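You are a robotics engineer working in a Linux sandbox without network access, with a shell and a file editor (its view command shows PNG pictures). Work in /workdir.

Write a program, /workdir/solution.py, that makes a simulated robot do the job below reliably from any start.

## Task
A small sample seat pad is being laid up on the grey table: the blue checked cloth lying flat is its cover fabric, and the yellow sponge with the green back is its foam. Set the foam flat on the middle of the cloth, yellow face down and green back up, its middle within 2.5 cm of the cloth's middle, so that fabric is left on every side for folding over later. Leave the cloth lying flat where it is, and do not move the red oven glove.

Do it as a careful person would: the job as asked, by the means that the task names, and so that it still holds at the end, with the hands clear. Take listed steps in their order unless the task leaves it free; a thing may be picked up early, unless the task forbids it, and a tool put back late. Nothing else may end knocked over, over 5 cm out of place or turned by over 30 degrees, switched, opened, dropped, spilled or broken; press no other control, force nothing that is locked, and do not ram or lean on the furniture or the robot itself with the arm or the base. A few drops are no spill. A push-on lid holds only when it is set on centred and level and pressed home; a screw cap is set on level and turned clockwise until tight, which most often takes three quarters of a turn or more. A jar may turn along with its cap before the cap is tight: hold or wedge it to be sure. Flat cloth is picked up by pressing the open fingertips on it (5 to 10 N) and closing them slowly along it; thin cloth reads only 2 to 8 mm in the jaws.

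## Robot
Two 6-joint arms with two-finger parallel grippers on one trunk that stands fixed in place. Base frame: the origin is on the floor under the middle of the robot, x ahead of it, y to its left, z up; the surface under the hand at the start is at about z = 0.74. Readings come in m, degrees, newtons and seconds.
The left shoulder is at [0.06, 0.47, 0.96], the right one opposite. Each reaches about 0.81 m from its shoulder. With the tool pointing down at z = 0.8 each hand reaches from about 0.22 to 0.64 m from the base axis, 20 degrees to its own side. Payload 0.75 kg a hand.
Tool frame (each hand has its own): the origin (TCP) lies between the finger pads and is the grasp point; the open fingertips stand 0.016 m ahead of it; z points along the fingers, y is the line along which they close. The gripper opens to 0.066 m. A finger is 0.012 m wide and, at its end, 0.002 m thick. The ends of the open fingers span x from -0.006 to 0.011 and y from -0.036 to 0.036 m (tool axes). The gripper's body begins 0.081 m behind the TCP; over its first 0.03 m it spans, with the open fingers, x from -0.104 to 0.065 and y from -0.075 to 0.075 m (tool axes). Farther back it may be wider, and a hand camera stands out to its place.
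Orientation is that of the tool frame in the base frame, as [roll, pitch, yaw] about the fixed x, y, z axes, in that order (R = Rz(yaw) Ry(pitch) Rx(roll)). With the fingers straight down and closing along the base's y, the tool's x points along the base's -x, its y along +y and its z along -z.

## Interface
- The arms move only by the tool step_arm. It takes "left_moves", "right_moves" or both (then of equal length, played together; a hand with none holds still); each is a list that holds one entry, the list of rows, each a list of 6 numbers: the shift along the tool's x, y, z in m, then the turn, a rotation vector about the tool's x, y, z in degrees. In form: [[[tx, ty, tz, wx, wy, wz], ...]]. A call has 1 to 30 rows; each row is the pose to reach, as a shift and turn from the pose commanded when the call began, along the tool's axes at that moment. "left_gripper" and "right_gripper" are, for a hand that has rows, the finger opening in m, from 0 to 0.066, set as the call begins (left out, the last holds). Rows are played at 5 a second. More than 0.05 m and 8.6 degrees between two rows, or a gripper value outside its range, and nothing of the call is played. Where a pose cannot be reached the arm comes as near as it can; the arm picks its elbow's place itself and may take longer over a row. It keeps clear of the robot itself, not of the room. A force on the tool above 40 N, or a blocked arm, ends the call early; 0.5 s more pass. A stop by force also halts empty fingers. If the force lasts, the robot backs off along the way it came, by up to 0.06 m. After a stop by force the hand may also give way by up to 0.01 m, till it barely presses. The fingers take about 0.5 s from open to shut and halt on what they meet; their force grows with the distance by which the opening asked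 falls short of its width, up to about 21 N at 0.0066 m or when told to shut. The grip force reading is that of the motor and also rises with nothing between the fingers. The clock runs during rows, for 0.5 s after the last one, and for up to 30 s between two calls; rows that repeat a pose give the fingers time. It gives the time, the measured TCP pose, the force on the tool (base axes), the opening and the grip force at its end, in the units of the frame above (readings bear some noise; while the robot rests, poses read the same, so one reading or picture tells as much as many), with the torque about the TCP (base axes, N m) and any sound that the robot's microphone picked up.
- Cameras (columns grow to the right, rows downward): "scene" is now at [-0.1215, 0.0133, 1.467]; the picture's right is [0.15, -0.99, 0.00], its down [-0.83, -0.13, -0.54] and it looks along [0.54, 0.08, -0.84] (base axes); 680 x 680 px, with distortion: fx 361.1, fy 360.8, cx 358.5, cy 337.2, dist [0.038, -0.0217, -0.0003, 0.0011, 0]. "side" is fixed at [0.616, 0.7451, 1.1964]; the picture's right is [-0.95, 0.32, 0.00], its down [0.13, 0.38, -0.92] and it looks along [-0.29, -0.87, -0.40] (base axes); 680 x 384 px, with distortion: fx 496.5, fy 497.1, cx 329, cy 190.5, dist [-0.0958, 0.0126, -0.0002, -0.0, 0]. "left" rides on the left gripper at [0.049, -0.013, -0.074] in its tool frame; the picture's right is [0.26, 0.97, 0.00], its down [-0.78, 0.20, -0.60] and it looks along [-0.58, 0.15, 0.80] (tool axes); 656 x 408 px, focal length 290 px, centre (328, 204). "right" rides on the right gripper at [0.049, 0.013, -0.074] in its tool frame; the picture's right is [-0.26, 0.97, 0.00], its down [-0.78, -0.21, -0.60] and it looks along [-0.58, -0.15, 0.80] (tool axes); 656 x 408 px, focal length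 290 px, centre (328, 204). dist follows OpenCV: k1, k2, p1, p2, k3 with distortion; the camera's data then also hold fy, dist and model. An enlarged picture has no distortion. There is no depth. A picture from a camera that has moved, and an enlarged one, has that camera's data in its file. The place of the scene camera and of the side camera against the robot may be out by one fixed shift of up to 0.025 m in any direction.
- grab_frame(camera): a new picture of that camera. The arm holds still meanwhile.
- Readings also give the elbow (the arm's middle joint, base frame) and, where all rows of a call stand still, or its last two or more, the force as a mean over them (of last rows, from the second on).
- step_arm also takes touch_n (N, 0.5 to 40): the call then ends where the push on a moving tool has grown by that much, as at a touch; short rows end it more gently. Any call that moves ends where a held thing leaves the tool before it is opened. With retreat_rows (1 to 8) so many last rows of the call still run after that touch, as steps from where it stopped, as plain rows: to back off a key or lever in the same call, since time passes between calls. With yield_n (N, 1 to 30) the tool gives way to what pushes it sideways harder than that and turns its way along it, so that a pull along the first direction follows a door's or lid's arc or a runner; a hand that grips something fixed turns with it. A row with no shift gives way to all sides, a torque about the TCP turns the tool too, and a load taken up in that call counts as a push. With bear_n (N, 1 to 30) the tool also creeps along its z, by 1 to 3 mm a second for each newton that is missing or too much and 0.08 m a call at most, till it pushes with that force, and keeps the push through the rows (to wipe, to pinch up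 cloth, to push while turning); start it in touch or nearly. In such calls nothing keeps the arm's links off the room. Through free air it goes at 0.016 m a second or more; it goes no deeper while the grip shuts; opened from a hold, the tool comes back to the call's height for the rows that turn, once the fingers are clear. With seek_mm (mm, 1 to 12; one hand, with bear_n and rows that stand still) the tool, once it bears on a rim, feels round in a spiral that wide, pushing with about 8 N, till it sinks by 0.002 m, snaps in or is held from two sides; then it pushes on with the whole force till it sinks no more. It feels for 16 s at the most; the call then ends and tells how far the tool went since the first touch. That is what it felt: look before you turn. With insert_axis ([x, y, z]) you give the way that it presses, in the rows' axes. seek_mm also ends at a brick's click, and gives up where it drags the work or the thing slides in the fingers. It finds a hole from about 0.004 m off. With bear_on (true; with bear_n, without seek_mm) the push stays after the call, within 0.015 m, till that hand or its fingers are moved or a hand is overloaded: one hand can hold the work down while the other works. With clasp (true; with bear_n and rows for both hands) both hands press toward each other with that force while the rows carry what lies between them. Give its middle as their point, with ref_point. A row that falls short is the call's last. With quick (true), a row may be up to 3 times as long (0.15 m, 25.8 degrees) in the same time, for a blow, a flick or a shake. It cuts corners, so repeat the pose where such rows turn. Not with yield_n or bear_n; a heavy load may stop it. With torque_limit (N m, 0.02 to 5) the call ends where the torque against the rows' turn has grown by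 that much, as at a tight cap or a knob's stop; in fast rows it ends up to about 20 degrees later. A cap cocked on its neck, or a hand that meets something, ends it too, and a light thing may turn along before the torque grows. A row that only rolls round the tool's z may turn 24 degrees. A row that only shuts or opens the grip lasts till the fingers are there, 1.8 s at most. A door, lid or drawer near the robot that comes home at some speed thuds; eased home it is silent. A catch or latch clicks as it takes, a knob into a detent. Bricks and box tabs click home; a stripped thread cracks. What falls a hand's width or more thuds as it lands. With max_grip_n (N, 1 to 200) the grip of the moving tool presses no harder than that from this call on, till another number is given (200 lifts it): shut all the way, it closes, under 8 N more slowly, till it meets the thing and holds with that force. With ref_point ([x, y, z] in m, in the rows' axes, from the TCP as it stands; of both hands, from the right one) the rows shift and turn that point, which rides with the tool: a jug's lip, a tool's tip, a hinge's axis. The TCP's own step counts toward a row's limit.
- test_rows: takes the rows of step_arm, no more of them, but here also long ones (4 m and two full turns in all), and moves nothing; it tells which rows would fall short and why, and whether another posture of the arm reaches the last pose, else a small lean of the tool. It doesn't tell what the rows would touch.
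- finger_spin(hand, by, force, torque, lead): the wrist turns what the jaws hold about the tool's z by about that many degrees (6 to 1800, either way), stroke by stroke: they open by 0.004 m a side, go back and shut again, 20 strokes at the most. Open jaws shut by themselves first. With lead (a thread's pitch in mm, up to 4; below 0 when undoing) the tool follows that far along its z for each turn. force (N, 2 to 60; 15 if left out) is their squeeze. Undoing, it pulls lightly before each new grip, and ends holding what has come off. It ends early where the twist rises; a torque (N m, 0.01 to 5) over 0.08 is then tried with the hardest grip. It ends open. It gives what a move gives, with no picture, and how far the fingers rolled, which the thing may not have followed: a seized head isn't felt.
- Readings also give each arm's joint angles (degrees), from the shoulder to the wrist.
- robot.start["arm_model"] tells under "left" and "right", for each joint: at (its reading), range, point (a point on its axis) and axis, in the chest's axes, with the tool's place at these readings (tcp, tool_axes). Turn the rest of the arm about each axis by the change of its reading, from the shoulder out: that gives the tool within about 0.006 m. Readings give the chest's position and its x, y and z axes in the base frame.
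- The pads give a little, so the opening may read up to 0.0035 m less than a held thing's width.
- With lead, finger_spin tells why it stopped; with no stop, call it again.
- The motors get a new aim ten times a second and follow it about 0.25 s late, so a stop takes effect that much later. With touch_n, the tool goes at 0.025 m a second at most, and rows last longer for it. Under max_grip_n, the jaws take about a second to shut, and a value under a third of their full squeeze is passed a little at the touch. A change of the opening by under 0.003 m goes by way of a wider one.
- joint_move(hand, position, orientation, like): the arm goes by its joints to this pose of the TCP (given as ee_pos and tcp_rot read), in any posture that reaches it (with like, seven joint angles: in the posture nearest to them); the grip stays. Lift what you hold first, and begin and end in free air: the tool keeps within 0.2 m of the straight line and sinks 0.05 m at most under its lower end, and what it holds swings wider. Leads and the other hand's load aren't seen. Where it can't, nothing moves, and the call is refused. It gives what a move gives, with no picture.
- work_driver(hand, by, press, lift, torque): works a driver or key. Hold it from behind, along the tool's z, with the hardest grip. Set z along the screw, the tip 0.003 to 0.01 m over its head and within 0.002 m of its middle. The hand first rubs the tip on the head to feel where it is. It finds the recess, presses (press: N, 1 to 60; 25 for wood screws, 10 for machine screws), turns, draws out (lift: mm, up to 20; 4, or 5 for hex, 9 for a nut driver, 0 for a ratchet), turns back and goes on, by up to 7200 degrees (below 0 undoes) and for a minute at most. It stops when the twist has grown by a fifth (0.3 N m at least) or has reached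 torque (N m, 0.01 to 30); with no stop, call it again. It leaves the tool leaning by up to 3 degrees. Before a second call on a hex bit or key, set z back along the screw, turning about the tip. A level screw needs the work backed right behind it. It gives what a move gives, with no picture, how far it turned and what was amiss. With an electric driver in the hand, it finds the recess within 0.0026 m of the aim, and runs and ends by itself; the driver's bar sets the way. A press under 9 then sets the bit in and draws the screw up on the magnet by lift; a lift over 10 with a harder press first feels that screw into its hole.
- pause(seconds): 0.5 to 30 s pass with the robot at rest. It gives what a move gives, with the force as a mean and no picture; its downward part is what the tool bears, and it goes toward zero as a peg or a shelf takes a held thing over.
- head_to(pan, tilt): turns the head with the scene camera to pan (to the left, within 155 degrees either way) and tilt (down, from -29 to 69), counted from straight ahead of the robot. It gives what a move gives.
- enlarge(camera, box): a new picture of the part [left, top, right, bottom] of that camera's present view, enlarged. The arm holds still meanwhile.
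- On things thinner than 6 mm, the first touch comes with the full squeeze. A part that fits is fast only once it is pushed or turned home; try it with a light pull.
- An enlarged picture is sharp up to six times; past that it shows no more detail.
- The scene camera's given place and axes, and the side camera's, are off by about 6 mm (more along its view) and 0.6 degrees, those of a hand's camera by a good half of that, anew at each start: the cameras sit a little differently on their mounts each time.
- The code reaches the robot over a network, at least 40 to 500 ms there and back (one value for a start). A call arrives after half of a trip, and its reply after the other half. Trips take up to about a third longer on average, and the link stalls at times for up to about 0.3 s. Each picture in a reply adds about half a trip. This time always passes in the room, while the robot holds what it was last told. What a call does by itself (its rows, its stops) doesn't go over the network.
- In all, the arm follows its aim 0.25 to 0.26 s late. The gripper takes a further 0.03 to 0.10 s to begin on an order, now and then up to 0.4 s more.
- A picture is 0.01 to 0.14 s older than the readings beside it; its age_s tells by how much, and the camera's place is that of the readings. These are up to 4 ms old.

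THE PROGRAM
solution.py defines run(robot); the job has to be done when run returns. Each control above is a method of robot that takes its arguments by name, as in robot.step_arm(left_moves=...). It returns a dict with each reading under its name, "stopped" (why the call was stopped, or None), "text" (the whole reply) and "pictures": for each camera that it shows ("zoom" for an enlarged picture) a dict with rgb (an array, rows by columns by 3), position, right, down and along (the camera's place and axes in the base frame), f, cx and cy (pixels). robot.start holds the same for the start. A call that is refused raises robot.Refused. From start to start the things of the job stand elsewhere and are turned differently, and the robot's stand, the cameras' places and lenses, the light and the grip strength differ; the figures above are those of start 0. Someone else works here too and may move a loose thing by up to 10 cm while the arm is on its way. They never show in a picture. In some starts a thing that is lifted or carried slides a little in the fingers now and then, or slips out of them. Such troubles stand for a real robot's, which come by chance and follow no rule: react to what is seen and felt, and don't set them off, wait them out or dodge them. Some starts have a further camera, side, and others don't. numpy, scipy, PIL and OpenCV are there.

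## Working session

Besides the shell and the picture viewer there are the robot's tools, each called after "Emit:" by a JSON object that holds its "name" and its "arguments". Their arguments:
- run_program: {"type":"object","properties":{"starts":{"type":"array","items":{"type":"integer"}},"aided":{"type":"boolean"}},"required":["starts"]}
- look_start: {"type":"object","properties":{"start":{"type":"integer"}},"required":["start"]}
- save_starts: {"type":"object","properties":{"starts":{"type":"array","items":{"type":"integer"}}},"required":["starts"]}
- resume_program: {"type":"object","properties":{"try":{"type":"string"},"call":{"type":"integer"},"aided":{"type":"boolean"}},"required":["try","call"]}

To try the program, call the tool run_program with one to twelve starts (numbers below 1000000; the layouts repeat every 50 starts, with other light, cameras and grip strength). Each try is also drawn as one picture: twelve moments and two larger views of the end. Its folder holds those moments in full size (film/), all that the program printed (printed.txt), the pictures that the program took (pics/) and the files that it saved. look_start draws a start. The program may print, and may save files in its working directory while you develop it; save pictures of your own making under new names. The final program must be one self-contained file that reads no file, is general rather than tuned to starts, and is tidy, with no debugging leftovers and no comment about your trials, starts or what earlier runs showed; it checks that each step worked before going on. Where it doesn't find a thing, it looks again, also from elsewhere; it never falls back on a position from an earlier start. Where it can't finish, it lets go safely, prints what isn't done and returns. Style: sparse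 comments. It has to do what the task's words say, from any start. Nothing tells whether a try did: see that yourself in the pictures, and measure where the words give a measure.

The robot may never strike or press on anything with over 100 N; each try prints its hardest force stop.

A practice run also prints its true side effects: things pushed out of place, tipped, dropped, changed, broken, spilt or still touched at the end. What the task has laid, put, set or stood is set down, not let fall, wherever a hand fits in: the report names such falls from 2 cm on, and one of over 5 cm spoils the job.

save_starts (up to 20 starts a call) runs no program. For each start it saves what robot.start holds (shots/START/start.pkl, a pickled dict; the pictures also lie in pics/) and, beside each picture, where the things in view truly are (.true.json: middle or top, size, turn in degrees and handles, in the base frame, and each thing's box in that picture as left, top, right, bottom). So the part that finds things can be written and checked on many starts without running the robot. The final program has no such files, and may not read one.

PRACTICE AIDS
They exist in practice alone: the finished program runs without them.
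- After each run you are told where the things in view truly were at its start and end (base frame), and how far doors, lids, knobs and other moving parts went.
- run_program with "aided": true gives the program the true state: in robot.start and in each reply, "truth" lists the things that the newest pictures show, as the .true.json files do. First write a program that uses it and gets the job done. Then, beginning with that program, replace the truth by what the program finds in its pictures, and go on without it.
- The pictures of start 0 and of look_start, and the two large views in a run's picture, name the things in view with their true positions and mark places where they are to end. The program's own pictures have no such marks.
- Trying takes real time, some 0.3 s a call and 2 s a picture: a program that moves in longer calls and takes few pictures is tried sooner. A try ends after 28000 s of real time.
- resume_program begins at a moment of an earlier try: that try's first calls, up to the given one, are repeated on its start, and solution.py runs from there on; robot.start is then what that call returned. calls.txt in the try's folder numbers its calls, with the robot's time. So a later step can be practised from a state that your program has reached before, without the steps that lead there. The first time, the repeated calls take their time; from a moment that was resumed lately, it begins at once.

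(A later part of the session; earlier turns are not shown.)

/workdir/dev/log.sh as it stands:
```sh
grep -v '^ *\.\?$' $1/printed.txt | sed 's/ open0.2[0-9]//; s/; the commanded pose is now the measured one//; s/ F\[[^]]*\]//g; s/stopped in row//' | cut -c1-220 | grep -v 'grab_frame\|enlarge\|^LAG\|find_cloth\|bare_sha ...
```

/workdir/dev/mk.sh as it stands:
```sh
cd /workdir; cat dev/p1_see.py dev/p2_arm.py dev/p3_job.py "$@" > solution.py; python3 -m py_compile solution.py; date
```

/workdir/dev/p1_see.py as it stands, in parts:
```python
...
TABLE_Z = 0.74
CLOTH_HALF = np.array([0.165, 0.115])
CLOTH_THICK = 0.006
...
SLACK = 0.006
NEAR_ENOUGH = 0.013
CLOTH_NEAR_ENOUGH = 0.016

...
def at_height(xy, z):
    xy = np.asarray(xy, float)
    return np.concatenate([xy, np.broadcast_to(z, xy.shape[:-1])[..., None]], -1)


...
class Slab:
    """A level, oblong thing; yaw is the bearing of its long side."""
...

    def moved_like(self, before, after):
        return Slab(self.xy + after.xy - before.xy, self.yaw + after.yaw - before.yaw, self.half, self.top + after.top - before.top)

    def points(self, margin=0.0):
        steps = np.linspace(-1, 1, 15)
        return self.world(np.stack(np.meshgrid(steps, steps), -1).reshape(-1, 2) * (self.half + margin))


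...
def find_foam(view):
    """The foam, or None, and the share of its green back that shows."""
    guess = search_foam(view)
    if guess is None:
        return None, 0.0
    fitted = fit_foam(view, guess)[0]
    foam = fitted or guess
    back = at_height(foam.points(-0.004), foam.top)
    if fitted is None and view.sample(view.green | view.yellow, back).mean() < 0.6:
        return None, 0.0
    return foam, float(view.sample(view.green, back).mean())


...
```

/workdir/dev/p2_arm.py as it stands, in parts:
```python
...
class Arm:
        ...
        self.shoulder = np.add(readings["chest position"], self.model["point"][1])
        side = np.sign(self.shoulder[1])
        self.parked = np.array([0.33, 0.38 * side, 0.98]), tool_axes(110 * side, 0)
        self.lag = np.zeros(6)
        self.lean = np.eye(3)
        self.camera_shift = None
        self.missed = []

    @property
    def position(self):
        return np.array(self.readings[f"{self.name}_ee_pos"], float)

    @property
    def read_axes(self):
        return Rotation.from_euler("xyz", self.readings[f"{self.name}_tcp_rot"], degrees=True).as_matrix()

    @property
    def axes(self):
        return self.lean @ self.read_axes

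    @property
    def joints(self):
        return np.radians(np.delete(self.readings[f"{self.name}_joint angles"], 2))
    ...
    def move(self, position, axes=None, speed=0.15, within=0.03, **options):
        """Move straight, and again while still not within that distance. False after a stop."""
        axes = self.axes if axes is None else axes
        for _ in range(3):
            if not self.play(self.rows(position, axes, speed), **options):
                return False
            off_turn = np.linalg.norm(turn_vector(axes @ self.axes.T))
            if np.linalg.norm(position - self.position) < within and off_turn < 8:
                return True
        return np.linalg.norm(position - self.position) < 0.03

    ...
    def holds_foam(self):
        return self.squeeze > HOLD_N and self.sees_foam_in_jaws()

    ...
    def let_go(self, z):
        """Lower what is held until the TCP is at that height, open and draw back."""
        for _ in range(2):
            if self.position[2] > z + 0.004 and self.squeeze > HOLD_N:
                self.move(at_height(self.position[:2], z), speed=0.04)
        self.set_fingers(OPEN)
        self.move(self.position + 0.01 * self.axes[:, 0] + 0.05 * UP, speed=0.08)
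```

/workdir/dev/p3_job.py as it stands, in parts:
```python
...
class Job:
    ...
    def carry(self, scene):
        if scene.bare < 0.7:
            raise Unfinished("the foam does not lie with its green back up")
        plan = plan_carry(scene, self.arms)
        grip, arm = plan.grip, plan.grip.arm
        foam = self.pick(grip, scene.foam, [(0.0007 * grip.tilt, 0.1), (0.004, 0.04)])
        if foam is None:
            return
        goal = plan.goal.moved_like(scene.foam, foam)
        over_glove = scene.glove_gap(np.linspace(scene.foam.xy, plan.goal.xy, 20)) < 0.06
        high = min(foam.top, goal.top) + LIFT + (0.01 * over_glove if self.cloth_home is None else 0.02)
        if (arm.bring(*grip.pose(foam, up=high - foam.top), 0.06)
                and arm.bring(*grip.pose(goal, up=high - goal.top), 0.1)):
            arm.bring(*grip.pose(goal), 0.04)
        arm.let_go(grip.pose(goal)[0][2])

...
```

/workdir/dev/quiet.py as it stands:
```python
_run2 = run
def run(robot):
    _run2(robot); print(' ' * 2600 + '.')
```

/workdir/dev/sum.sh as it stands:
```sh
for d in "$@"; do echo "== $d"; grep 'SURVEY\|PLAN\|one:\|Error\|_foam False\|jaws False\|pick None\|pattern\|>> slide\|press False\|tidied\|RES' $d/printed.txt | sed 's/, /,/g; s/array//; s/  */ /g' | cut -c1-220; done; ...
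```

View /workdir/dev/m.jpg

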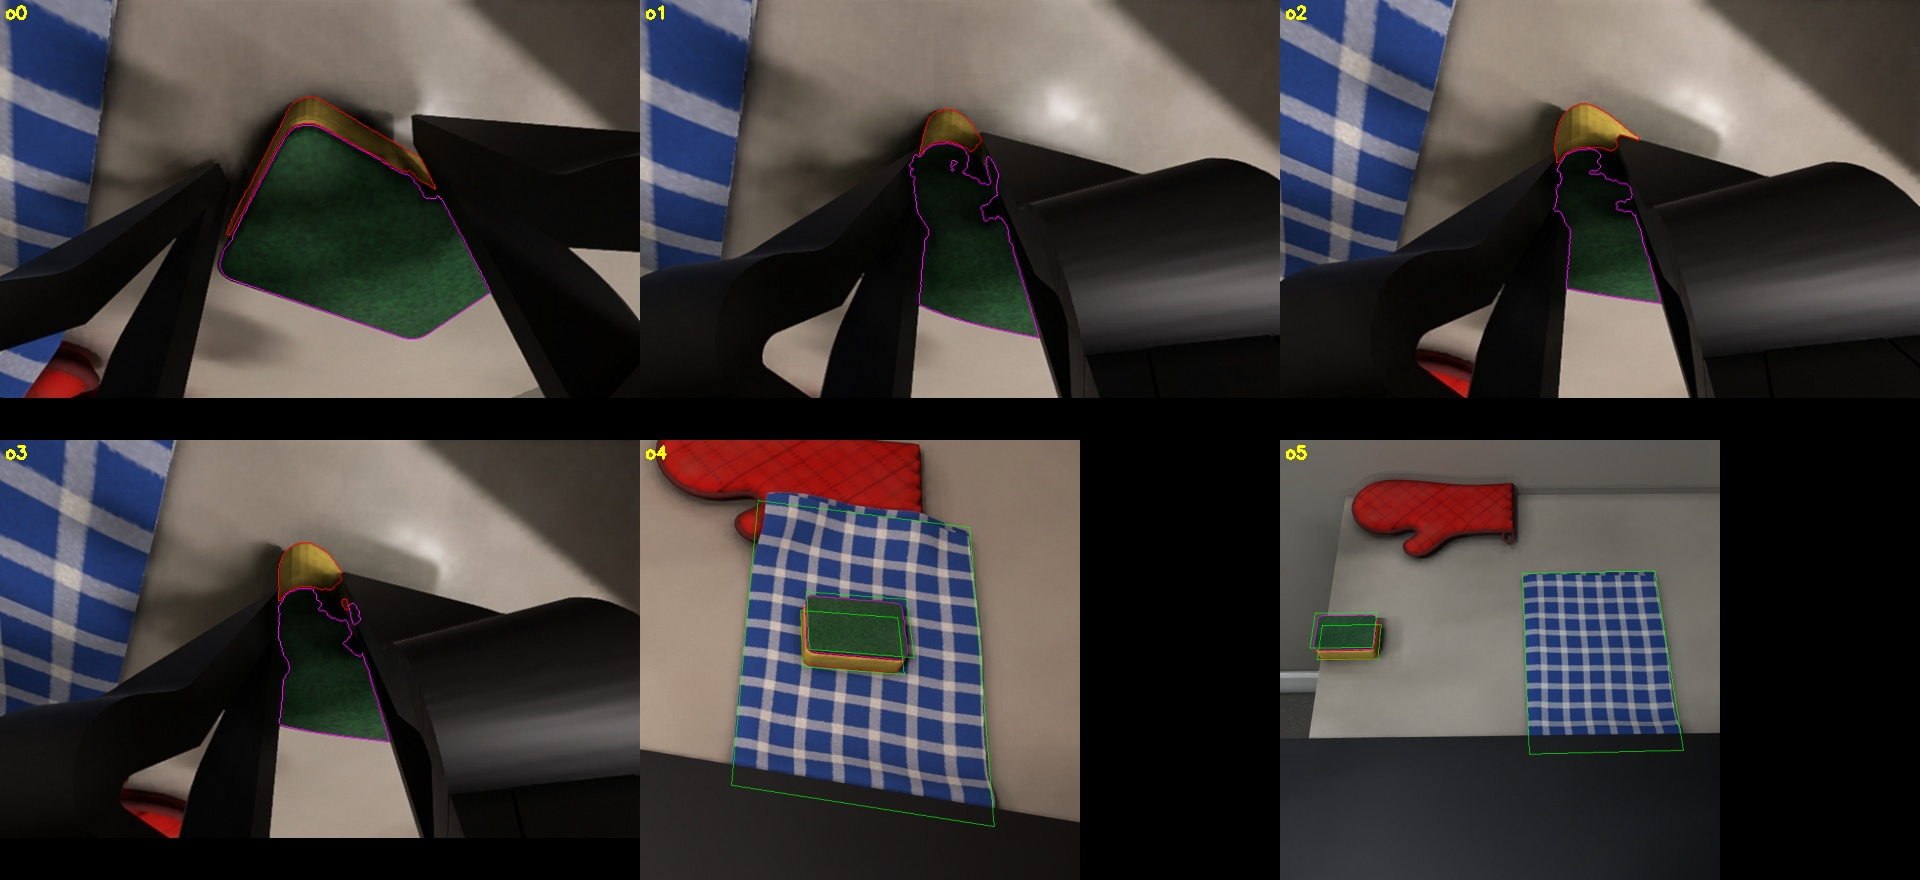

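```bash
cd /workdir; for d in runs/018_* runs/019_*; do echo -n "$(basename $d | sed 's/.*start//'):$(grep -c 'left the tool' $d/printed.txt) "; done; echo; python3 - <<'E'
import json,glob
for s in range(50):
    for f in sorted(glob.glob(f'/workdir/shots/{s}/pics/*.true.json')):
        d=json.load(open(f)); d=d if isinstance(d,list) else d.get('things',d)
        x=[t for t in d if t['name']=='sponge']
        if x: print(s,x[0].get('size'),end='; '); break
E
grep -h 'left the tool' runs/018_*/printed.txt runs/019_*/printed.txt | sed 's/ F\[[^]]*\]//; s/stopped in row//; s/; the comm.*//' | cut -c1-150
```

```text
200:2 201:1 203:1 204:0 205:6 209:0 211:0 212:2 213:0 215:0 217:1 219:1 220:0 221:1 222:0 223:2 224:1 226:8 227:1 229:0 230:0 231:0 233:0 234:1 
0 None; 1 None; 2 None; 3 None; 4 None; 5 None; 6 None; 7 None; 8 None; 9 None; 10 None; 11 None; 12 None; 13 None; 14 None; 15 None; 16 None; 17 None; 19 None; 20 None; 21 None; 22 None; 23 None; 24 None; 26 None; 27 None; 28 None; 29 None; 30 None; 31 None; 33 None; 34 None; 35 None; 36 None; 37 None; 38 None; 39 None; 40 None; 41 None; 42 None; 43 None; 44 None; 45 None; 46 None; 47 None; 48 None; 49 None;   #11 t16.1 r n3 p[0.2795,-0.0014,0.7631] r[179.8,0.4,-137.3] w0.0232 g4.9  2 (right hand): the held thing left the tool
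  #12 t17.1 r n3 p[0.2794,-0.0012,0.7632] r[179.7,0.4,-137.3] w0.0216 g7.1  1 (right hand): the held thing left the tool
  #11 t13.2 l n3 p[0.3894,0.2739,0.7631] r[177.3,15.0,130.3] w0.0227 g5.3  3 (left hand): the held thing left the tool
  #11 t14.2 l n3 p[0.329,0.3448,0.7652] r[178.9,16.3,133.8] w0.0205 g7.5  3 (left hand): the held thing left the tool
  #12 t15.7 r n3 p[0.2813,0.0738,0.7622] r[-179.8,0.4,-135.0] w0.0226 g5.7  2 (right hand): the held thing left the tool
  #13 t16.6 r n3 p[0.2812,0.0742,0.7619] r[180.0,0.5,-135.1] w0.0225 g5.3  2 (right hand): the held thing left the tool
  #15 t17.7 r n5 p[0.2811,0.0749,0.7632] r[179.9,0.6,-135.1] w0.0223 g5.4  1 (right hand): the held thing left the tool
  #37 t45.9 r n3 p[0.4602,-0.1204,0.7629] r[-179.6,-0.1,-130.0] w0.0203 g6.1  3 (right hand): the held thing left the tool
  #38 t46.9 r n3 p[0.4601,-0.1208,0.7626] r[-179.4,-0.2,-129.9] w0.0225 g5.6  2 (right hand): the held thing left the tool
  #42 t50.6 r n2 p[0.4608,-0.1202,0.8043] r[-179.9,0.3,-131.3] w0.018 g6.4  2 (right hand): the held thing left the tool
  #11 t16.2 r n3 p[0.288,0.1525,0.7627] r[-176.7,31.2,-130.6] w0.0313 g2.7  2 (right hand): the held thing left the tool
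  #12 t17.3 r n3 p[0.2878,0.1521,0.7627] r[-176.7,31.0,-130.7] w0.0204 g8.4  2 (right hand): the held thing left the tool
  #12 t20.3 l n3 p[0.3196,0.2427,0.7677] r[180.0,32.4,-138.5] w0.0208 g7.1  3 (left hand): the held thing left the tool
  #11 t12.8 r n3 p[0.3731,0.1214,0.7655] r[-177.7,31.4,-132.6] w0.0207 g8.0  2 (right hand): the held thing left the tool
  #11 t14.2 l n3 p[0.3395,0.1749,0.7662] r[178.8,-0.9,135.2] w0.0198 g7.1  3 (left hand): the held thing left the tool
  #11 t15.9 r n3 p[0.3182,0.011,0.7622] r[178.9,-0.3,-139.1] w0.0226 g5.9  3 (right hand): the held thing left the tool
  #12 t16.8 r n3 p[0.3181,0.0111,0.7623] r[178.8,-0.3,-139.1] w0.0223 g6.3  1 (right hand): the held thing left the tool
  #11 t13.6 r n3 p[0.2875,0.0728,0.7622] r[-178.2,15.4,-133.9] w0.0341 g2.5  2 (right hand): the held thing left the tool
  #11 t13.1 r n3 p[0.2824,0.0403,0.7625] r[-179.3,1.0,-131.0] w0.0329 g2.7  2 (right hand): the held thing left the tool
  #14 t16.8 r n5 p[0.2808,0.0381,0.7955] r[-179.1,0.3,-131.1] w0.0285 g8.0  5 (right hand): the held thing left the tool
  #16 t18.0 r n2 p[0.28,0.0383,0.7963] r[-179.1,0.1,-131.0] w0.0222 g5.2  2 (right hand): the held thing left the tool
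  #18 t19.2 r n2 p[0.2806,0.0379,0.7947] r[-179.1,0.2,-131.2] w0.0205 g6.7  2 (right hand): the held thing left the tool
  #20 t20.1 r n5 p[0.2808,0.0382,0.7947] r[-179.1,0.4,-131.2] w0.0206 g6.4  2 (right hand): the held thing left the tool
  #21 t22.3 r n5 p[0.2805,0.0379,0.768] r[-179.2,0.4,-131.1] w0.0121 g12.0  5 (right hand): the held thing left the tool
  #35 t39.6 r n3 p[0.2877,0.0414,0.7621] r[-179.1,1.0,-127.1] w0.033 g2.7  2 (right hand): the held thing left the tool
  #36 t40.8 r n3 p[0.2874,0.042,0.7624] r[-179.2,1.2,-127.1] w0.0201 g6.7  3 (right hand): the held thing left the tool
  #11 t15.3 r n3 p[0.3672,0.0337,0.7601] r[-178.5,13.9,-130.0] w0.0318 g3.7  3 (right hand): the held thing left the tool
  #11 t15.1 l n3 p[0.3777,0.1797,0.7657] r[178.2,18.3,132.5] w0.0221 g2.8  2 (left hand): the held thing left the tool
```

```bash
cd /workdir; python3 - <<'E'
import json,glob,numpy as np
for s in range(50):
    for f in sorted(glob.glob(f'/workdir/shots/{s}/pics/*.true.json')):
        d=json.load(open(f)); d=d if isinstance(d,list) else d.get('things',d)
        x=[t for t in d if t['name']=='sponge']
        if x:
            c=np.array(x[0]['corners']); print(s,sorted([round(1000*np.linalg.norm(c[1]-c[0])),round(1000*np.linalg.norm(c[2]-c[1]))]),x[0]['top_z'],end='; '); break
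print(x)
E
```

```text
0 [60, 90] 0.772; 1 [60, 90] 0.772; 2 [65, 90] 0.772; 3 [60, 90] 0.772; 4 [60, 90] 0.772; 5 [60, 90] 0.772; 6 [60, 94] 0.772; 7 [65, 90] 0.772; 8 [58, 92] 0.781; 9 [60, 90] 0.772; 10 [60, 93] 0.772; 11 [60, 90] 0.772; 12 [60, 90] 0.772; 13 [60, 90] 0.772; 14 [65, 89] 0.781; 15 [60, 90] 0.772; 16 [59, 90] 0.776; 17 [60, 90] 0.772; 19 [60, 90] 0.772; 20 [60, 90] 0.772; 21 [60, 90] 0.772; 22 [60, 90] 0.772; 23 [60, 90] 0.772; 24 [60, 90] 0.772; 26 [60, 90] 0.772; 27 [60, 90] 0.772; 28 [60, 93] 0.772; 29 [60, 90] 0.772; 30 [60, 90] 0.772; 31 [60, 90] 0.772; 33 [60, 90] 0.772; 34 [60, 90] 0.772; 35 [60, 90] 0.772; 36 [60, 90] 0.772; 37 [60, 90] 0.772; 38 [60, 90] 0.772; 39 [60, 90] 0.772; 40 [60, 90] 0.772; 41 [60, 90] 0.772; 42 [60, 90] 0.772; 43 [60, 90] 0.772; 44 [60, 90] 0.772; 45 [60, 90] 0.772; 46 [60, 94] 0.772; 47 [60, 90] 0.772; 48 [60, 90] 0.772; 49 [58, 92] 0.776; [{'name': 'sponge', 'centre': [0.332, -0.008, 0.758], 'corners': [[0.303, 0.038, 0.748], [0.303, -0.053, 0.759], [0.361, -0.053, 0.756], [0.362, 0.038, 0.747]], 'top_z': 0.776, 'box': [225, 0, 349, 63]}]
```

```bash
cd /workdir; python3 - <<'E'
p='dev/p1_see.py'; s=open(p).read()
s=s.replace("CLOTH_HALF = np.array([0.165, 0.115])","CLOTH_HALF = np.array([0.165, 0.116])")
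s=s.replace("back = at_height(foam.points(-0.004), foam.top)","back = at_height(foam.points(-0.007), foam.top)")
s=s.replace("NEAR_ENOUGH = 0.013\nCLOTH","NEAR_ENOUGH = 0.012\nCLOTH")
s=s.replace('''    def moved_like(self, before, after):
        return Slab(self.xy + after.xy - before.xy, self.yaw + after.yaw - before.yaw, self.half, self.top + after.top - before.top)
''','''    def moved_like(self, before, after, scale):
        return Slab(after.xy + scale * (self.xy - before.xy), after.yaw + self.yaw - before.yaw,
                    self.half, after.top + self.top - before.top)
''')
open(p,'w').write(s)
p='dev/p3_job.py'; s=open(p).read()
s=s.replace('''    @property
    def foam_on_cloth(self):''','''    @property
    def scale(self):
        """True lengths over seen ones; the head camera's height is not known exactly."""
        return np.clip(CLOTH_HALF[1] / self.cloth.half[1], 0.97, 1.04)

    @property
    def foam_on_cloth(self):''')
s=s.replace("plan.goal.moved_like(scene.foam, foam)","plan.goal.moved_like(scene.foam, foam, scene.scale)")
open(p,'w').write(s)
p='dev/p2_arm.py'; s=open(p).read()
s=s.replace('''        for _ in range(3):
            arrived = self.move(position, axes, speed=speed, within=0.008)
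            if not self.holds_foam():
                return False
            if arrived:
                return True''','''        for _ in range(6):
            arrived = self.move(position, axes, speed=speed, within=0.008)
            if not self.holds_foam():
                return False
            if arrived or np.linalg.norm(position - self.position) < 0.008:
                return True''')
s=s.replace('''        for _ in range(2):
            if self.position[2] > z + 0.004 and''','''        for _ in range(4):
            if self.position[2] > z + 0.004 and''')
open(p,'w').write(s)
E
sh dev/mk.sh dev/spy.py dev/spy2.py dev/quiet.py
```

```text
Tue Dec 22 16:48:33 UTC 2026
```

Emit:
{"name": "run_program", "arguments": {"starts": [235,236,237,238,239,240,241,242,243,244,245,247]}}

```text
start 235: the program ran to its end; ended at 28 s after 24 calls; force stops 0; side effects: none; picture: runs/020_start235/film.png
truly, at the start (base frame, m): sponge middle [0.301, 0.18, 0.756]; staff table top [0.53, -0.075, 0.74], turned 90.0 degrees; tea towel middle [0.47, -0.002, 0.743], its own corners [[0.637, -0.116, 0.741], [0.635, -0.111, 0.743], [0.628, -0.112, 0.744], [0.624, -0.112, 0.746]], 26% lying open; oven glove middle [0.668, 0.203, 0.754], turned 90.0 degrees
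truly, at the end (base frame, m): sponge middle [0.471, -0.001, 0.76]; staff table top [0.53, -0.075, 0.74], turned 90.0 degrees
                                                                                                                                                                                                                                                                                                                                                                                                                                                                                                                                                                                                                                                                                                                                                                                                                                                                                                                                                                                                                                                                                                                                                                                                                                                                                                                                                                                                                                                                                                                                                                                                                                                                                                                                                                                                                                                                                                                                                                                                                                                                                                                                                                                                                                                                                                                                                              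                                                                                                                                                                                                                                    .

start 236: the program ran to its end; ended at 38 s after 26 calls; force stops 0; side effects: none; picture: runs/020_start236/film.png
truly, at the start (base frame, m): sponge middle [0.457, 0.101, 0.756]; staff table top [0.48, -0.225, 0.74], turned 90.0 degrees; tea towel middle [0.422, -0.151, 0.744], its own corners [[0.589, -0.263, 0.741], [0.587, -0.259, 0.743], [0.581, -0.261, 0.744], [0.575, -0.261, 0.746]], 25% lying open; oven glove middle [0.618, -0.015, 0.754], turned 90.0 degrees
truly, at the end (base frame, m): sponge middle [0.429, -0.148, 0.76]; staff table top [0.48, -0.225, 0.74], turned 90.0 degrees; tea towel middle [0.422, -0.151, 0.744], its own corners [[0.589, -0.263, 0.741], [0.587, -0.259, 0.743], [0.581, -0.261, 0.744], [0.575, -0.261, 0.746]], 25% lying open
                                                                                                                                                                                                                                                                                                                                                                                                                                                                                                                                                                                                                                                                                                                                                                                                                                                                                                                                                                                                                                                                                                                                                                                                                                                                                                                                                                                                                  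                                                                                                                                                                                                                                                                                                                                                                                                                                                                                                                                                                                                                                                                                                                                                                                                                                                                                                                                                                                                                                                                                                                                                                                .

start 237: the program ran to its end; ended at 36 s after 25 calls; force stops 0; side effects: none; picture: runs/020_start237/film.png
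truly, at the start (base frame, m): sponge middle [0.327, 0.153, 0.756]; staff table top [0.48, -0.225, 0.74], turned 90.0 degrees; tea towel middle [0.42, -0.152, 0.743], its own corners [[0.587, -0.266, 0.741], [0.585, -0.261, 0.743], [0.578, -0.262, 0.744], [0.574, -0.262, 0.746]], 26% lying open; oven glove middle [0.546, 0.129, 0.754], turned 90.0 degrees
truly, at the end (base frame, m): sponge middle [0.422, -0.147, 0.76]; staff table top [0.48, -0.225, 0.74], turned 90.0 degrees; tea towel middle [0.42, -0.152, 0.743], its own corners [[0.587, -0.266, 0.741], [0.585, -0.261, 0.743], [0.578, -0.262, 0.744], [0.574, -0.262, 0.746]], 26% lying open; oven glove middle [0.546, 0.129, 0.754], turned 90.0 degrees
                                                                                                                                                                                                                                                                                                                                                                                                                                                                                                                                                                                                                                                                                                                                                                                                                                                                                                                                                                                                                                                                                                                                                                                                                                                                                                                                                                                                                                                                                                                                                                                                                                                                                                                                          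                                                                                                                                                                                                                                                                                                                                                                                                                                                                                                                                                                                                                                                                                                                                                                                                                                                        .

start 238: the program ran to its end; ended at 42 s after 25 calls; force stops 0; side effects: none; picture: runs/020_start238/film.png
truly, at the start (base frame, m): sponge middle [0.296, 0.197, 0.756]; staff table top [0.48, -0.225, 0.74], turned 90.0 degrees; tea towel middle [0.42, -0.152, 0.743], its own corners [[0.587, -0.266, 0.741], [0.585, -0.261, 0.743], [0.578, -0.262, 0.744], [0.574, -0.262, 0.746]], 26% lying open; oven glove middle [0.454, 0.129, 0.754], turned 90.0 degrees
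truly, at the end (base frame, m): sponge middle [0.422, -0.155, 0.76]; staff table top [0.48, -0.225, 0.74], turned 90.0 degrees; tea towel middle [0.42, -0.152, 0.743], its own corners [[0.587, -0.266, 0.741], [0.585, -0.261, 0.743], [0.578, -0.262, 0.744], [0.574, -0.262, 0.746]], 26% lying open; oven glove middle [0.454, 0.129, 0.754], turned 90.0 degrees
                                                                                                                                                                                                                                                                                                                                                                                                                                                                                                                                                                                                                                                                                                                                                                                                                                                                                                                                                                                                                                                                                                                                                                                                                                                                                                                                                                                                                                                                                                                                                                                                                                                                                                                                                                                                                                                                                                                                                                                                                                                                                                                      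                                                                                                                                                                                                                                                                                                                                                                                                                                                                            .

start 239: the program ran to its end; ended at 30 s after 25 calls; force stops 0; side effects: none; picture: runs/020_start239/film.png
truly, at the start (base frame, m): sponge middle [0.417, 0.067, 0.756]; staff table top [0.48, -0.225, 0.74], turned 90.0 degrees; tea towel middle [0.42, -0.152, 0.743], its own corners [[0.587, -0.266, 0.741], [0.585, -0.261, 0.743], [0.578, -0.262, 0.744], [0.574, -0.262, 0.746]], 26% lying open; oven glove middle [0.673, 0.129, 0.754], turned 90.0 degrees
truly, at the end (base frame, m): sponge middle [0.417, -0.15, 0.76]; staff table top [0.48, -0.225, 0.74], turned 90.0 degrees; tea towel middle [0.42, -0.152, 0.743], its own corners [[0.587, -0.266, 0.741], [0.585, -0.261, 0.743], [0.578, -0.262, 0.744], [0.574, -0.262, 0.746]], 26% lying open
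                                                                                                                                                                                                                                                                                                                                                                                                                                                                                                                                                                                                                                                                                                                                                                                                                                                                                                                                                                                                                                                                                                                                                                                                                                                                                                                                                                                                                                                                                                                                                                                                                                                                                                                                                                                                                                                                                                                                                                                                                                                                                                                                                                                                                                                                                                                                                                                                                                                                                                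                                                                                                  .

start 240: the program ran to its end; ended at 35 s after 25 calls; force stops 0; side effects: none; picture: runs/020_start240/film.png
truly, at the start (base frame, m): sponge middle [0.358, 0.214, 0.756]; staff table top [0.43, -0.175, 0.74], turned 90.0 degrees; tea towel middle [0.372, -0.101, 0.743], its own corners [[0.539, -0.213, 0.741], [0.537, -0.21, 0.743], [0.53, -0.211, 0.744], [0.525, -0.21, 0.746]], 26% lying open; oven glove middle [0.568, 0.113, 0.754], turned 90.0 degrees
truly, at the end (base frame, m): sponge middle [0.386, -0.096, 0.76]; staff table top [0.43, -0.175, 0.74], turned 90.0 degrees; tea towel middle [0.372, -0.101, 0.743], its own corners [[0.539, -0.213, 0.741], [0.537, -0.21, 0.743], [0.53, -0.211, 0.744], [0.525, -0.21, 0.746]], 26% lying open; oven glove middle [0.568, 0.113, 0.754], turned 90.0 degrees
                                                                                                                                                                                                                                                                                                                                                                                                                                                                                                                                                                                                                                                                                                                                                                                                                                                                                                                                                                                                                                                                                                                                                                                                                                                                                                                                                                                                                                                                                             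                                                                                                                                                                                                                                                                                                                                                                                                                                                                                                                                                                                                                                                                                                                                                                                                                                                                                                                                                                                                                                                                                                     .

start 241: the program ran to its end; ended at 35 s after 27 calls; force stops 0; side effects: none; picture: runs/020_start241/film.png
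truly, at the start (base frame, m): sponge middle [0.369, 0.13, 0.756]; staff table top [0.53, -0.275, 0.74], turned 90.0 degrees; tea towel middle [0.47, -0.202, 0.743], its own corners [[0.637, -0.316, 0.741], [0.635, -0.311, 0.743], [0.628, -0.312, 0.744], [0.624, -0.312, 0.746]], 26% lying open; oven glove middle [0.668, 0.11, 0.754], turned 90.0 degrees
truly, at the end (base frame, m): sponge middle [0.467, -0.201, 0.76]; staff table top [0.53, -0.275, 0.74], turned 90.0 degrees; tea towel middle [0.47, -0.202, 0.743], its own corners [[0.637, -0.316, 0.741], [0.635, -0.311, 0.743], [0.628, -0.312, 0.744], [0.624, -0.312, 0.746]], 26% lying open
                                                                                                                                                                                                                                                                                                                                                                                                                                                                                                                                                                                                                                                                                                                                                                                                                                                                                                                                                                                                                                                                                                                                                                                                                                                                                                                                                                                                                                                                                                                                                                                                                                                                                                                                                                                                          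                                                                                                                                                                                                                                                                                                                                                                                                                                                                                                                                                                                                                                                                                                                                                                                        .

start 242: the program ran to its end; ended at 29 s after 25 calls; force stops 0; side effects: none; picture: runs/020_start242/film.png
truly, at the start (base frame, m): sponge middle [0.429, 0.043, 0.756]; staff table top [0.43, -0.225, 0.74], turned 90.0 degrees; tea towel middle [0.371, -0.151, 0.743], its own corners [[0.539, -0.263, 0.741], [0.537, -0.258, 0.743], [0.53, -0.26, 0.744], [0.526, -0.26, 0.746]], 26% lying open; oven glove middle [0.568, 0.032, 0.754], turned 90.0 degrees
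truly, at the end (base frame, m): sponge middle [0.373, -0.155, 0.76]; staff table top [0.43, -0.225, 0.74], turned 90.0 degrees; tea towel middle [0.371, -0.151, 0.743], its own corners [[0.539, -0.263, 0.741], [0.537, -0.258, 0.743], [0.53, -0.26, 0.744], [0.526, -0.26, 0.746]], 26% lying open
                                                                                                                                                                                                                                                                                                                                                                                                                                                                                                                                                                                                                                                                                                                                                                                                                                                                                                                                                                                                                                                                                                                                                                                                                                                                                                                                                                                                                                                                                                                                                                                                                                                                                                                                                                                                                                                                                                                                                                                                                                                                                                                                                                                      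                                                                                                                                                                                                                                                                                                                                                                                                            .

start 243: the program ran to its end; ended at 37 s after 25 calls; force stops 0; side effects: none; picture: runs/020_start243/film.png
truly, at the start (base frame, m): sponge middle [0.33, 0.169, 0.756]; staff table top [0.53, -0.275, 0.74], turned 90.0 degrees; tea towel middle [0.47, -0.202, 0.743], its own corners [[0.637, -0.316, 0.741], [0.635, -0.311, 0.743], [0.628, -0.312, 0.744], [0.624, -0.312, 0.746]], 26% lying open; oven glove middle [0.618, 0.079, 0.754], turned 90.0 degrees
truly, at the end (base frame, m): sponge middle [0.464, -0.199, 0.76]; staff table top [0.53, -0.275, 0.74], turned 90.0 degrees; tea towel middle [0.47, -0.202, 0.743], its own corners [[0.637, -0.316, 0.741], [0.635, -0.311, 0.743], [0.628, -0.312, 0.744], [0.624, -0.312, 0.746]], 26% lying open
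                                                                                                                                                                                                                                                                                                                                                                                                                                                                                                                                                                                                                                                                                                                                                                                                                                                                                                                                                                                                                                                                                                                                                                                                                                                                                                                                                                                                                                                                                                                                                                                                                                                                                                                                                                                                                                                                                                                                                                                                                                                                                                                                                                                                                                                                                                                                                                                                                                                                                                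                                                                                                  .

start 244: the program ran to its end; ended at 32 s after 25 calls; force stops 0; side effects: none; picture: runs/020_start244/film.png
truly, at the start (base frame, m): sponge middle [0.333, 0.033, 0.756]; staff table top [0.58, -0.225, 0.74], turned 90.0 degrees; tea towel middle [0.52, -0.152, 0.743], its own corners [[0.687, -0.266, 0.741], [0.685, -0.261, 0.743], [0.678, -0.262, 0.744], [0.674, -0.262, 0.746]], 26% lying open; oven glove middle [0.638, 0.129, 0.754], turned 90.0 degrees
truly, at the end (base frame, m): sponge middle [0.525, -0.15, 0.76]; staff table top [0.58, -0.225, 0.74], turned 90.0 degrees; tea towel middle [0.52, -0.152, 0.743], its own corners [[0.687, -0.266, 0.741], [0.685, -0.261, 0.743], [0.678, -0.262, 0.744], [0.674, -0.262, 0.746]], 26% lying open
                                                                                                                                                                                                                                                                                                                                                                                                                                                                                                                                                                                                                                                                                                                                                                                                                                                                                                                                                                                                                                                                                                                                                                                                                                                                                                                                                                                                                                                                                                                                                        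                                                                                                                                                                                                                                                                                                                                                                                                                                                                                                                                                                                                                                                                                                                                                                                                                                                                                                                                                                                                                                          .

start 245: the program ran to its end; ended at 36 s after 25 calls; force stops 0; side effects: none; picture: runs/020_start245/film.png
truly, at the start (base frame, m): sponge middle [0.467, 0.079, 0.756]; staff table top [0.43, -0.225, 0.74], turned 90.0 degrees; tea towel middle [0.37, -0.152, 0.743], its own corners [[0.537, -0.266, 0.741], [0.535, -0.261, 0.743], [0.528, -0.262, 0.744], [0.524, -0.262, 0.746]], 26% lying open; oven glove middle [0.605, 0.129, 0.754], turned 90.0 degrees
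truly, at the end (base frame, m): sponge middle [0.363, -0.153, 0.76]; staff table top [0.43, -0.225, 0.74], turned 90.0 degrees; tea towel middle [0.37, -0.152, 0.743], its own corners [[0.537, -0.266, 0.741], [0.535, -0.261, 0.743], [0.528, -0.262, 0.744], [0.524, -0.262, 0.746]], 26% lying open; oven glove middle [0.605, 0.129, 0.754], turned 90.0 degrees
                                                                                                                                                                                                                                                                                                                                                                                                                                                                                                                                                                                                                                                                                                                                                                                                                                                                                                                                                                                                                                                                                                                                                                                                                                                                                                                                                                                                                                                                                                                                                                                                                                                                                                                                                                                                                                                                                                                                                                                                                                                                                                                      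                                                                                                                                                                                                                                                                                                                                                                                                                                                                            .

start 247: the program ran to its end; ended at 35 s after 24 calls; force stops 0; side effects: none; picture: runs/020_start247/film.png
truly, at the start (base frame, m): sponge middle [0.313, 0.087, 0.756]; staff table top [0.48, -0.175, 0.74], turned 90.0 degrees; tea towel middle [0.421, -0.101, 0.745], its own corners [[0.588, -0.212, 0.741], [0.587, -0.208, 0.743], [0.581, -0.21, 0.744], [0.576, -0.209, 0.746]], 25% lying open; oven glove middle [0.618, 0.022, 0.754], turned 90.0 degrees
truly, at the end (base frame, m): sponge middle [0.423, -0.096, 0.76]; staff table top [0.48, -0.175, 0.74], turned 90.0 degrees; tea towel middle [0.421, -0.101, 0.745], its own corners [[0.588, -0.212, 0.741], [0.587, -0.208, 0.743], [0.581, -0.21, 0.744], [0.576, -0.209, 0.746]], 25% lying open
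                                                                                                                                                                                                                                                                                                                                                                                                                                                                                                                                                                                                                                                                                                                                                                                                                                                                                                                                                                                                                                                                                                                                                                                                                                                                                                                                                                                                                                                                                                                                                                                                                                                                                                                                                                                                                                                                                                                                                                                                                                                                                                                                                                                                                                                                                                                                                                                                                                                                                                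                                                                                                  .
```

```bash
cd /workdir; sh dev/sum.sh runs/020_* | sed 's/ true False//; s/ cpu.*//'
```

```text
== runs/020_start235
SURVEY cloth [0.4514 0.0112] 0.0 [160. 113.] rel [-163.5 175.6] bare 1.0 
PLAN plan_carry ('left',133,0,([0.4514,0.0112]),2,61)
SURVEY cloth [0.4523 0.0109] 0.4 [159. 112.] rel [-4.8 -4.3] bare 1.0 
Done: the foam lies on the middle of the cloth.
== runs/020_start236
SURVEY cloth [ 0.4133 -0.1414] -0.1 [165. 114.] rel [ 30.4 245.1] bare 1.0 
PLAN plan_carry ('right',-135,30,([ 0.4133,-0.1414]),-90,117)
SURVEY cloth [ 0.4133 -0.1414] -0.1 [166. 114.] rel [0.1 2.9] bare 1.0 
Done: the foam lies on the middle of the cloth.
== runs/020_start237
SURVEY cloth [ 0.4079 -0.1501] 0.1 [165. 116.] rel [-91.8 300. ] bare 1.0 
PLAN plan_carry ('right',-135,30,([ 0.4079,-0.1501]),-90,116)
SURVEY cloth [ 0.4078 -0.1499] -0.1 [165. 116.] rel [-2.3 3. ] bare 1.0 
Done: the foam lies on the middle of the cloth.
== runs/020_start238
SURVEY cloth [ 0.4027 -0.135 ] 0.1 [160. 113.] rel [-115.9 339.9] bare 1.0 
PLAN plan_carry ('left',-136,30,([ 0.4027,-0.135 ]),-89,134)
SURVEY cloth [ 0.4022 -0.1347] 0.2 [160. 113.] rel [ 2.5 -6.1] bare 1.0 
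Done: the foam lies on the middle of the cloth.
== runs/020_start239
SURVEY cloth [ 0.4099 -0.1517] 1.2 [160. 113.] rel [ -5.1 208.4] bare 1.0 
PLAN plan_carry ('right',-134,15,([ 0.4099,-0.1517]),0,63)
SURVEY cloth [ 0.41 -0.1517] 1.3 [160. 113.] rel [-4.5 -1.5] bare 1.0 
Done: the foam lies on the middle of the cloth.
== runs/020_start240
SURVEY cloth [ 0.3575 -0.0963] -0.2 [165. 113.] rel [-19.1 302.4] bare 1.0 
PLAN plan_carry ('left',135,15,([ 0.3575,-0.0963]),0,78)
SURVEY cloth [ 0.3569 -0.0969] 0.1 [165. 113.] rel [9.6 0.7] bare 1.0 
Done: the foam lies on the middle of the cloth.
== runs/020_start241
SURVEY cloth [ 0.466 -0.1887] 1.0 [160. 112.] rel [-105.6 318. ] bare 1.0 
PLAN plan_carry ('right',-134,30,([ 0.466 ,-0.1887]),-90,117)
SURVEY cloth [ 0.466 -0.1889] 1.1 [160. 112.] rel [-8.9 0.3] bare 1.0 
Done: the foam lies on the middle of the cloth.
== runs/020_start242
SURVEY cloth [ 0.3723 -0.1528] -0.1 [165. 114.] rel [ 58.3 190.2] bare 1.0 
PLAN plan_carry ('right',-136,15,([ 0.3723,-0.1528]),0,60)
SURVEY cloth [ 0.3731 -0.1532] -0.2 [165. 114.] rel [-3.5 -4. ] bare 1.0 
Done: the foam lies on the middle of the cloth.
== runs/020_start243
SURVEY cloth [ 0.4745 -0.2076] 0.9 [168. 118.] rel [-143.8 372.5] bare 1.0 
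PLAN plan_carry ('right',-135,30,([ 0.4745,-0.2076]),-89,117)
SURVEY cloth [ 0.4748 -0.2079] 0.6 [168. 118.] rel [-8.9 2.2] bare 1.0 
Done: the foam lies on the middle of the cloth.
== runs/020_start244
SURVEY cloth [ 0.5152 -0.1649] 0.3 [164. 115.] rel [-185.7 182.8] bare 1.0 
PLAN plan_carry ('right',-135,0,([ 0.5152,-0.1649]),0,55)
SURVEY cloth [ 0.5156 -0.1649] 0.3 [164. 115.] rel [1.5 1.2] bare 1.0 
Done: the foam lies on the middle of the cloth.
== runs/020_start245
SURVEY cloth [ 0.3637 -0.1551] 0.1 [165. 115.] rel [ 96.5 225.4] bare 1.0 
PLAN plan_carry ('left',135,30,([ 0.3637,-0.1551]),1,98)
SURVEY cloth [ 0.3635 -0.1556] 0.4 [165. 115.] rel [-9. -0.6] bare 1.0 
Done: the foam lies on the middle of the cloth.
== runs/020_start247
SURVEY cloth [ 0.4058 -0.0872] -0.2 [165. 114.] rel [-109.3 182.3] bare 1.0 
PLAN plan_carry ('right',-136,15,([ 0.4058,-0.0872]),0,67)
SURVEY cloth [ 0.4059 -0.0872] -0.2 [165. 113.] rel [-5.6 0.6] bare 1.0 
Done: the foam lies on the middle of the cloth.
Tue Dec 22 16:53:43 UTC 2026
```

Emit:
{"name": "run_program", "arguments": {"starts": [202,206,207,210,225,228,246,208,216,249,232,248]}}

```text
start 202: the program ran to its end; ended at 181 s after 141 calls; force stops 0; side effects: none; picture: runs/021_start202/film.png
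truly, at the start (base frame, m): sponge middle [0.298, 0.003, 0.756]; staff table top [0.48, -0.125, 0.74], turned 90.0 degrees; tea towel middle [0.418, -0.051, 0.751], its own corners [[0.585, -0.16, 0.741], [0.583, -0.156, 0.743], [0.577, -0.158, 0.744], [0.572, -0.157, 0.746]], 25% lying open; oven glove middle [0.618, 0.064, 0.754], turned 90.0 degrees
truly, at the end (base frame, m): sponge middle [0.422, -0.06, 0.76]; staff table top [0.48, -0.125, 0.74], turned 90.0 degrees; tea towel middle [0.413, -0.065, 0.744], its own corners [[0.577, -0.18, 0.741], [0.575, -0.176, 0.743], [0.569, -0.178, 0.744], [0.564, -0.175, 0.746]], 26% lying open
                                                                                                                                                                                                                                                                                                                                                                                                                                                                                                                                                                                                                                                                                                                                                                                                                                                                                                                                                                                                                                                                                                                                                                                                                                                                                                                                                                                                                                                                                                                                                                                                                                                                                                                                                                                                         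                                                                                                                                                                                                                                                                                                                                                                                                                                                                                                                                                                                                                                                                                                                                                                                         .

start 206: the program ran to its end; ended at 89 s after 64 calls; force stops 0; side effects: none; picture: runs/021_start206/film.png
truly, at the start (base frame, m): sponge middle [0.326, 0.012, 0.756]; staff table top [0.43, -0.175, 0.74], turned 90.0 degrees; tea towel middle [0.369, -0.099, 0.748], its own corners [[0.535, -0.212, 0.741], [0.533, -0.208, 0.743], [0.527, -0.209, 0.744], [0.522, -0.209, 0.746]], 25% lying open; oven glove middle [0.568, 0.126, 0.754], turned 90.0 degrees
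truly, at the end (base frame, m): sponge middle [0.372, -0.102, 0.76]; staff table top [0.43, -0.175, 0.74], turned 90.0 degrees; tea towel middle [0.369, -0.099, 0.743], its own corners [[0.535, -0.211, 0.741], [0.533, -0.208, 0.743], [0.527, -0.209, 0.744], [0.522, -0.209, 0.746]], 26% lying open; oven glove middle [0.568, 0.126, 0.754], turned 90.0 degrees
                                                                                                                                                                                                                                                                                                                                                                                                                                                                                                                                                                                                                                                                                                                                                                                                                                                                                                                                                                                                                                                                                                                                                                                                                                                                                                                                                                                                                                                                                                                                                                                                                                                                                                                                                                                                                                                                                                                                                                                                                                                                                                                     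                                                                                                                                                                                                                                                                                                                                                                                                                                                                             .

start 207: the program ran to its end; ended at 150 s after 163 calls; force stops 0; side effects: none; picture: runs/021_start207/film.png
truly, at the start (base frame, m): sponge middle [0.313, 0.003, 0.756]; staff table top [0.48, -0.175, 0.74], turned 90.0 degrees; tea towel middle [0.418, -0.1, 0.748], its own corners [[0.584, -0.212, 0.741], [0.583, -0.208, 0.743], [0.577, -0.21, 0.744], [0.572, -0.209, 0.746]], 25% lying open; oven glove middle [0.618, 0.097, 0.754], turned 90.0 degrees
truly, at the end (base frame, m): sponge middle [0.421, -0.099, 0.76]; staff table top [0.48, -0.175, 0.74], turned 90.0 degrees; tea towel middle [0.418, -0.099, 0.743], its own corners [[0.584, -0.211, 0.741], [0.583, -0.208, 0.743], [0.577, -0.209, 0.744], [0.572, -0.208, 0.746]], 27% lying open
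                                                                                                                                                                                                                                                                                                                                                                                                                                                                                                                                                                                                                                                                                                                                                                                                                                                                                                                                                                                                                                                                                                                                                                                                                                                                                                                                                                                                                                                                                                                                                                                                                                                                                                                                                                                                                                                                                                                                                                                                                                                                                                                                                                                                                                                                                                                                                                                                                                                                                                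                                                                                                  .

start 210: the program ran to its end; ended at 100 s after 73 calls; force stops 0; side effects: none; picture: runs/021_start210/film.png
truly, at the start (base frame, m): sponge middle [0.404, -0.01, 0.756]; staff table top [0.43, -0.175, 0.74], turned 90.0 degrees; tea towel middle [0.371, -0.099, 0.749], its own corners [[0.538, -0.208, 0.741], [0.536, -0.204, 0.743], [0.53, -0.205, 0.744], [0.525, -0.205, 0.746]], 25% lying open; oven glove middle [0.568, 0.059, 0.754], turned 90.0 degrees
truly, at the end (base frame, m): sponge middle [0.371, -0.083, 0.76]; staff table top [0.43, -0.175, 0.74], turned 90.0 degrees; tea towel middle [0.369, -0.088, 0.744], its own corners [[0.527, -0.211, 0.741], [0.525, -0.207, 0.743], [0.519, -0.208, 0.744], [0.514, -0.207, 0.746]], 26% lying open
                                                                                                                                                                                                                                                                                                                                                                                                                                                                                                                                                                                                                                                                                                                                                                                                                                                                                                                                                                                                                                                                                                                                                                                                                                                                                                                                                                                                                                                                                                                                                     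                                                                                                                                                                                                                                                                                                                                                                                                                                                                                                                                                                                                                                                                                                                                                                                                                                                                                                                                                                                                                                             .

start 225: the program ran to its end; ended at 103 s after 88 calls; force stops 0; side effects: none; picture: runs/021_start225/film.png
truly, at the start (base frame, m): staff table top [0.428, 0.18, 0.74], turned 135.0 degrees; oven glove middle [0.356, 0.448, 0.754], turned 135.0 degrees; tea towel middle [0.332, 0.192, 0.752], its own corners [[0.526, 0.23, 0.741], [0.521, 0.232, 0.743], [0.517, 0.226, 0.744], [0.514, 0.223, 0.746]], 25% lying open
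truly, at the end (base frame, m): sponge middle [0.331, 0.192, 0.76]; staff table top [0.428, 0.18, 0.74], turned 135.0 degrees; oven glove middle [0.356, 0.448, 0.754], turned 135.0 degrees; tea towel middle [0.337, 0.188, 0.743], its own corners [[0.533, 0.23, 0.741], [0.53, 0.23, 0.743], [0.526, 0.224, 0.744], [0.523, 0.221, 0.746]], 26% lying open
                                                                                                                                                                                                                                                                                                                                                                                                                                                                                                                                                                                                                                                                                                                                                                                                                                                                                                                                                                                                                                                                                                                                                                                                                                                                                                                                                                                                                                                                                                                                                                                                                                                                                                                                                                                                                                                                                                                                                                                                                                                                                                                             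                                                                                                                                                                                                                                                                                                                                                                                                                                                                     .

start 228: the program ran to its end; ended at 87 s after 72 calls; force stops 0; side effects: none; picture: runs/021_start228/film.png
truly, at the start (base frame, m): sponge middle [0.446, 0.0, 0.756]; staff table top [0.48, -0.175, 0.74], turned 90.0 degrees; tea towel middle [0.421, -0.099, 0.749], its own corners [[0.588, -0.209, 0.741], [0.586, -0.204, 0.743], [0.58, -0.206, 0.744], [0.575, -0.206, 0.746]], 25% lying open; oven glove middle [0.618, 0.057, 0.754], turned 90.0 degrees
truly, at the end (base frame, m): sponge middle [0.427, -0.097, 0.76]; staff table top [0.48, -0.175, 0.74], turned 90.0 degrees; tea towel middle [0.416, -0.095, 0.743], its own corners [[0.573, -0.221, 0.741], [0.571, -0.218, 0.743], [0.564, -0.219, 0.744], [0.559, -0.218, 0.746]], 26% lying open
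                                                                                                                                                                                                                                                                                                                                                                                                                                                                                                                                                                                                                                                                                                                                                                                                                                                                                                                                                                                                                                                                                                                                                                                                                                                                                                                                                                                                                                                                                                                                                                                                                                                                                                                                                                                                                                                                                                                                                                                                                                                                                                                                                                                                                                                                                                                                                                                                                                                                                                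                                                                                                  .

start 246: the program ran to its end; ended at 98 s after 71 calls; force stops 0; side effects: none; picture: runs/021_start246/film.png
truly, at the start (base frame, m): sponge middle [0.395, -0.017, 0.756]; staff table top [0.48, -0.175, 0.74], turned 90.0 degrees; tea towel middle [0.419, -0.099, 0.751], its own corners [[0.585, -0.206, 0.741], [0.583, -0.201, 0.743], [0.577, -0.203, 0.744], [0.572, -0.203, 0.746]], 24% lying open; oven glove middle [0.618, 0.007, 0.754], turned 90.0 degrees
truly, at the end (base frame, m): sponge middle [0.422, -0.089, 0.76]; staff table top [0.48, -0.175, 0.74], turned 90.0 degrees; tea towel middle [0.411, -0.092, 0.744], its own corners [[0.561, -0.225, 0.741], [0.56, -0.221, 0.743], [0.553, -0.222, 0.744], [0.548, -0.221, 0.746]], 25% lying open
                                                                                                                                                                                                                                                                                                                                                                                                                                                                                                                                                                                                                                                                                                                                                                                                                                                                                                                                                                                                                                                                                                                                                                                                                                                                                                                                                                                                                                                                                                                                                     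                                                                                                                                                                                                                                                                                                                                                                                                                                                                                                                                                                                                                                                                                                                                                                                                                                                                                                                                                                                                                                             .

start 208: the program ran to its end; ended at 90 s after 68 calls; force stops 0; side effects: none; picture: runs/021_start208/film.png
truly, at the start (base frame, m): sponge middle [0.435, 0.046, 0.761]; staff table top [0.48, -0.175, 0.74], turned 90.0 degrees; tea towel middle [0.421, -0.094, 0.747], its own corners [[0.585, -0.21, 0.741], [0.583, -0.206, 0.743], [0.581, -0.2, 0.744], [0.574, -0.198, 0.746]], 25% lying open; oven glove middle [0.618, 0.135, 0.754], turned 90.0 degrees
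truly, at the end (base frame, m): sponge middle [0.434, 0.047, 0.758]; staff table top [0.48, -0.175, 0.74], turned 90.0 degrees; tea towel middle [0.422, -0.091, 0.747], its own corners [[0.59, -0.201, 0.741], [0.588, -0.196, 0.743], [0.586, -0.19, 0.744], [0.579, -0.188, 0.746]], 25% lying open
                                                                                                                                                                                                                                                                                                                                                                                                                                                                                                                                                                                                                                                                                                                                                                                                                                                                                                                                                                                                                                                                                                                                                                                                                                                                                                                                                                                                                                                                                                                                                                                                                                                                                                                                                                                                                                                                                                                                                                                                                                                                                                                                                                                     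                                                                                                                                                                                                                                                                                                                                                                                                             .

start 216: the program ran to its end; ended at 36 s after 30 calls; force stops 0; side effects: none; picture: runs/021_start216/film.png
truly, at the start (base frame, m): sponge middle [0.361, 0.159, 0.758]; staff table top [0.53, -0.075, 0.74], turned 90.0 degrees; tea towel middle [0.47, -0.001, 0.743], its own corners [[0.637, -0.115, 0.741], [0.635, -0.111, 0.743], [0.628, -0.112, 0.744], [0.624, -0.112, 0.746]], 26% lying open; oven glove middle [0.668, 0.249, 0.754], turned 90.0 degrees
truly, at the end (base frame, m): sponge middle [0.366, 0.163, 0.758]; staff table top [0.53, -0.075, 0.74], turned 90.0 degrees; oven glove middle [0.668, 0.249, 0.754], turned 90.0 degrees
                                                                                                                                                                                                                                                                                                                                                                                                                                                                                                                                                                                                                                                                                                                                                                                                                                                                                                                                                                                                                                                                                                                                                                                                                                                                                                                                                        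                                                                                                                                                                                                                                                                                                                                                                                                                                                                                                                                                                                                                                                                                                                                                                                                                                                                                                                                                                                                                                                                                                                                                                                                                                          .

start 249: the program ran to its end; ended at 59 s after 40 calls; force stops 0; side effects: none; picture: runs/021_start249/film.png
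truly, at the start (base frame, m): sponge middle [0.332, -0.007, 0.758]; staff table top [0.48, -0.225, 0.74], turned 90.0 degrees; tea towel middle [0.417, -0.148, 0.746], its own corners [[0.583, -0.262, 0.741], [0.581, -0.259, 0.743], [0.575, -0.259, 0.744], [0.57, -0.258, 0.746]], 26% lying open; oven glove middle [0.56, 0.129, 0.754], turned 90.0 degrees
truly, at the end (base frame, m): sponge middle [0.34, -0.006, 0.761]; staff table top [0.48, -0.225, 0.74], turned 90.0 degrees; tea towel middle [0.418, -0.151, 0.745], its own corners [[0.576, -0.275, 0.741], [0.574, -0.271, 0.743], [0.568, -0.271, 0.744], [0.563, -0.27, 0.746]], 26% lying open; oven glove middle [0.56, 0.129, 0.754], turned 90.0 degrees
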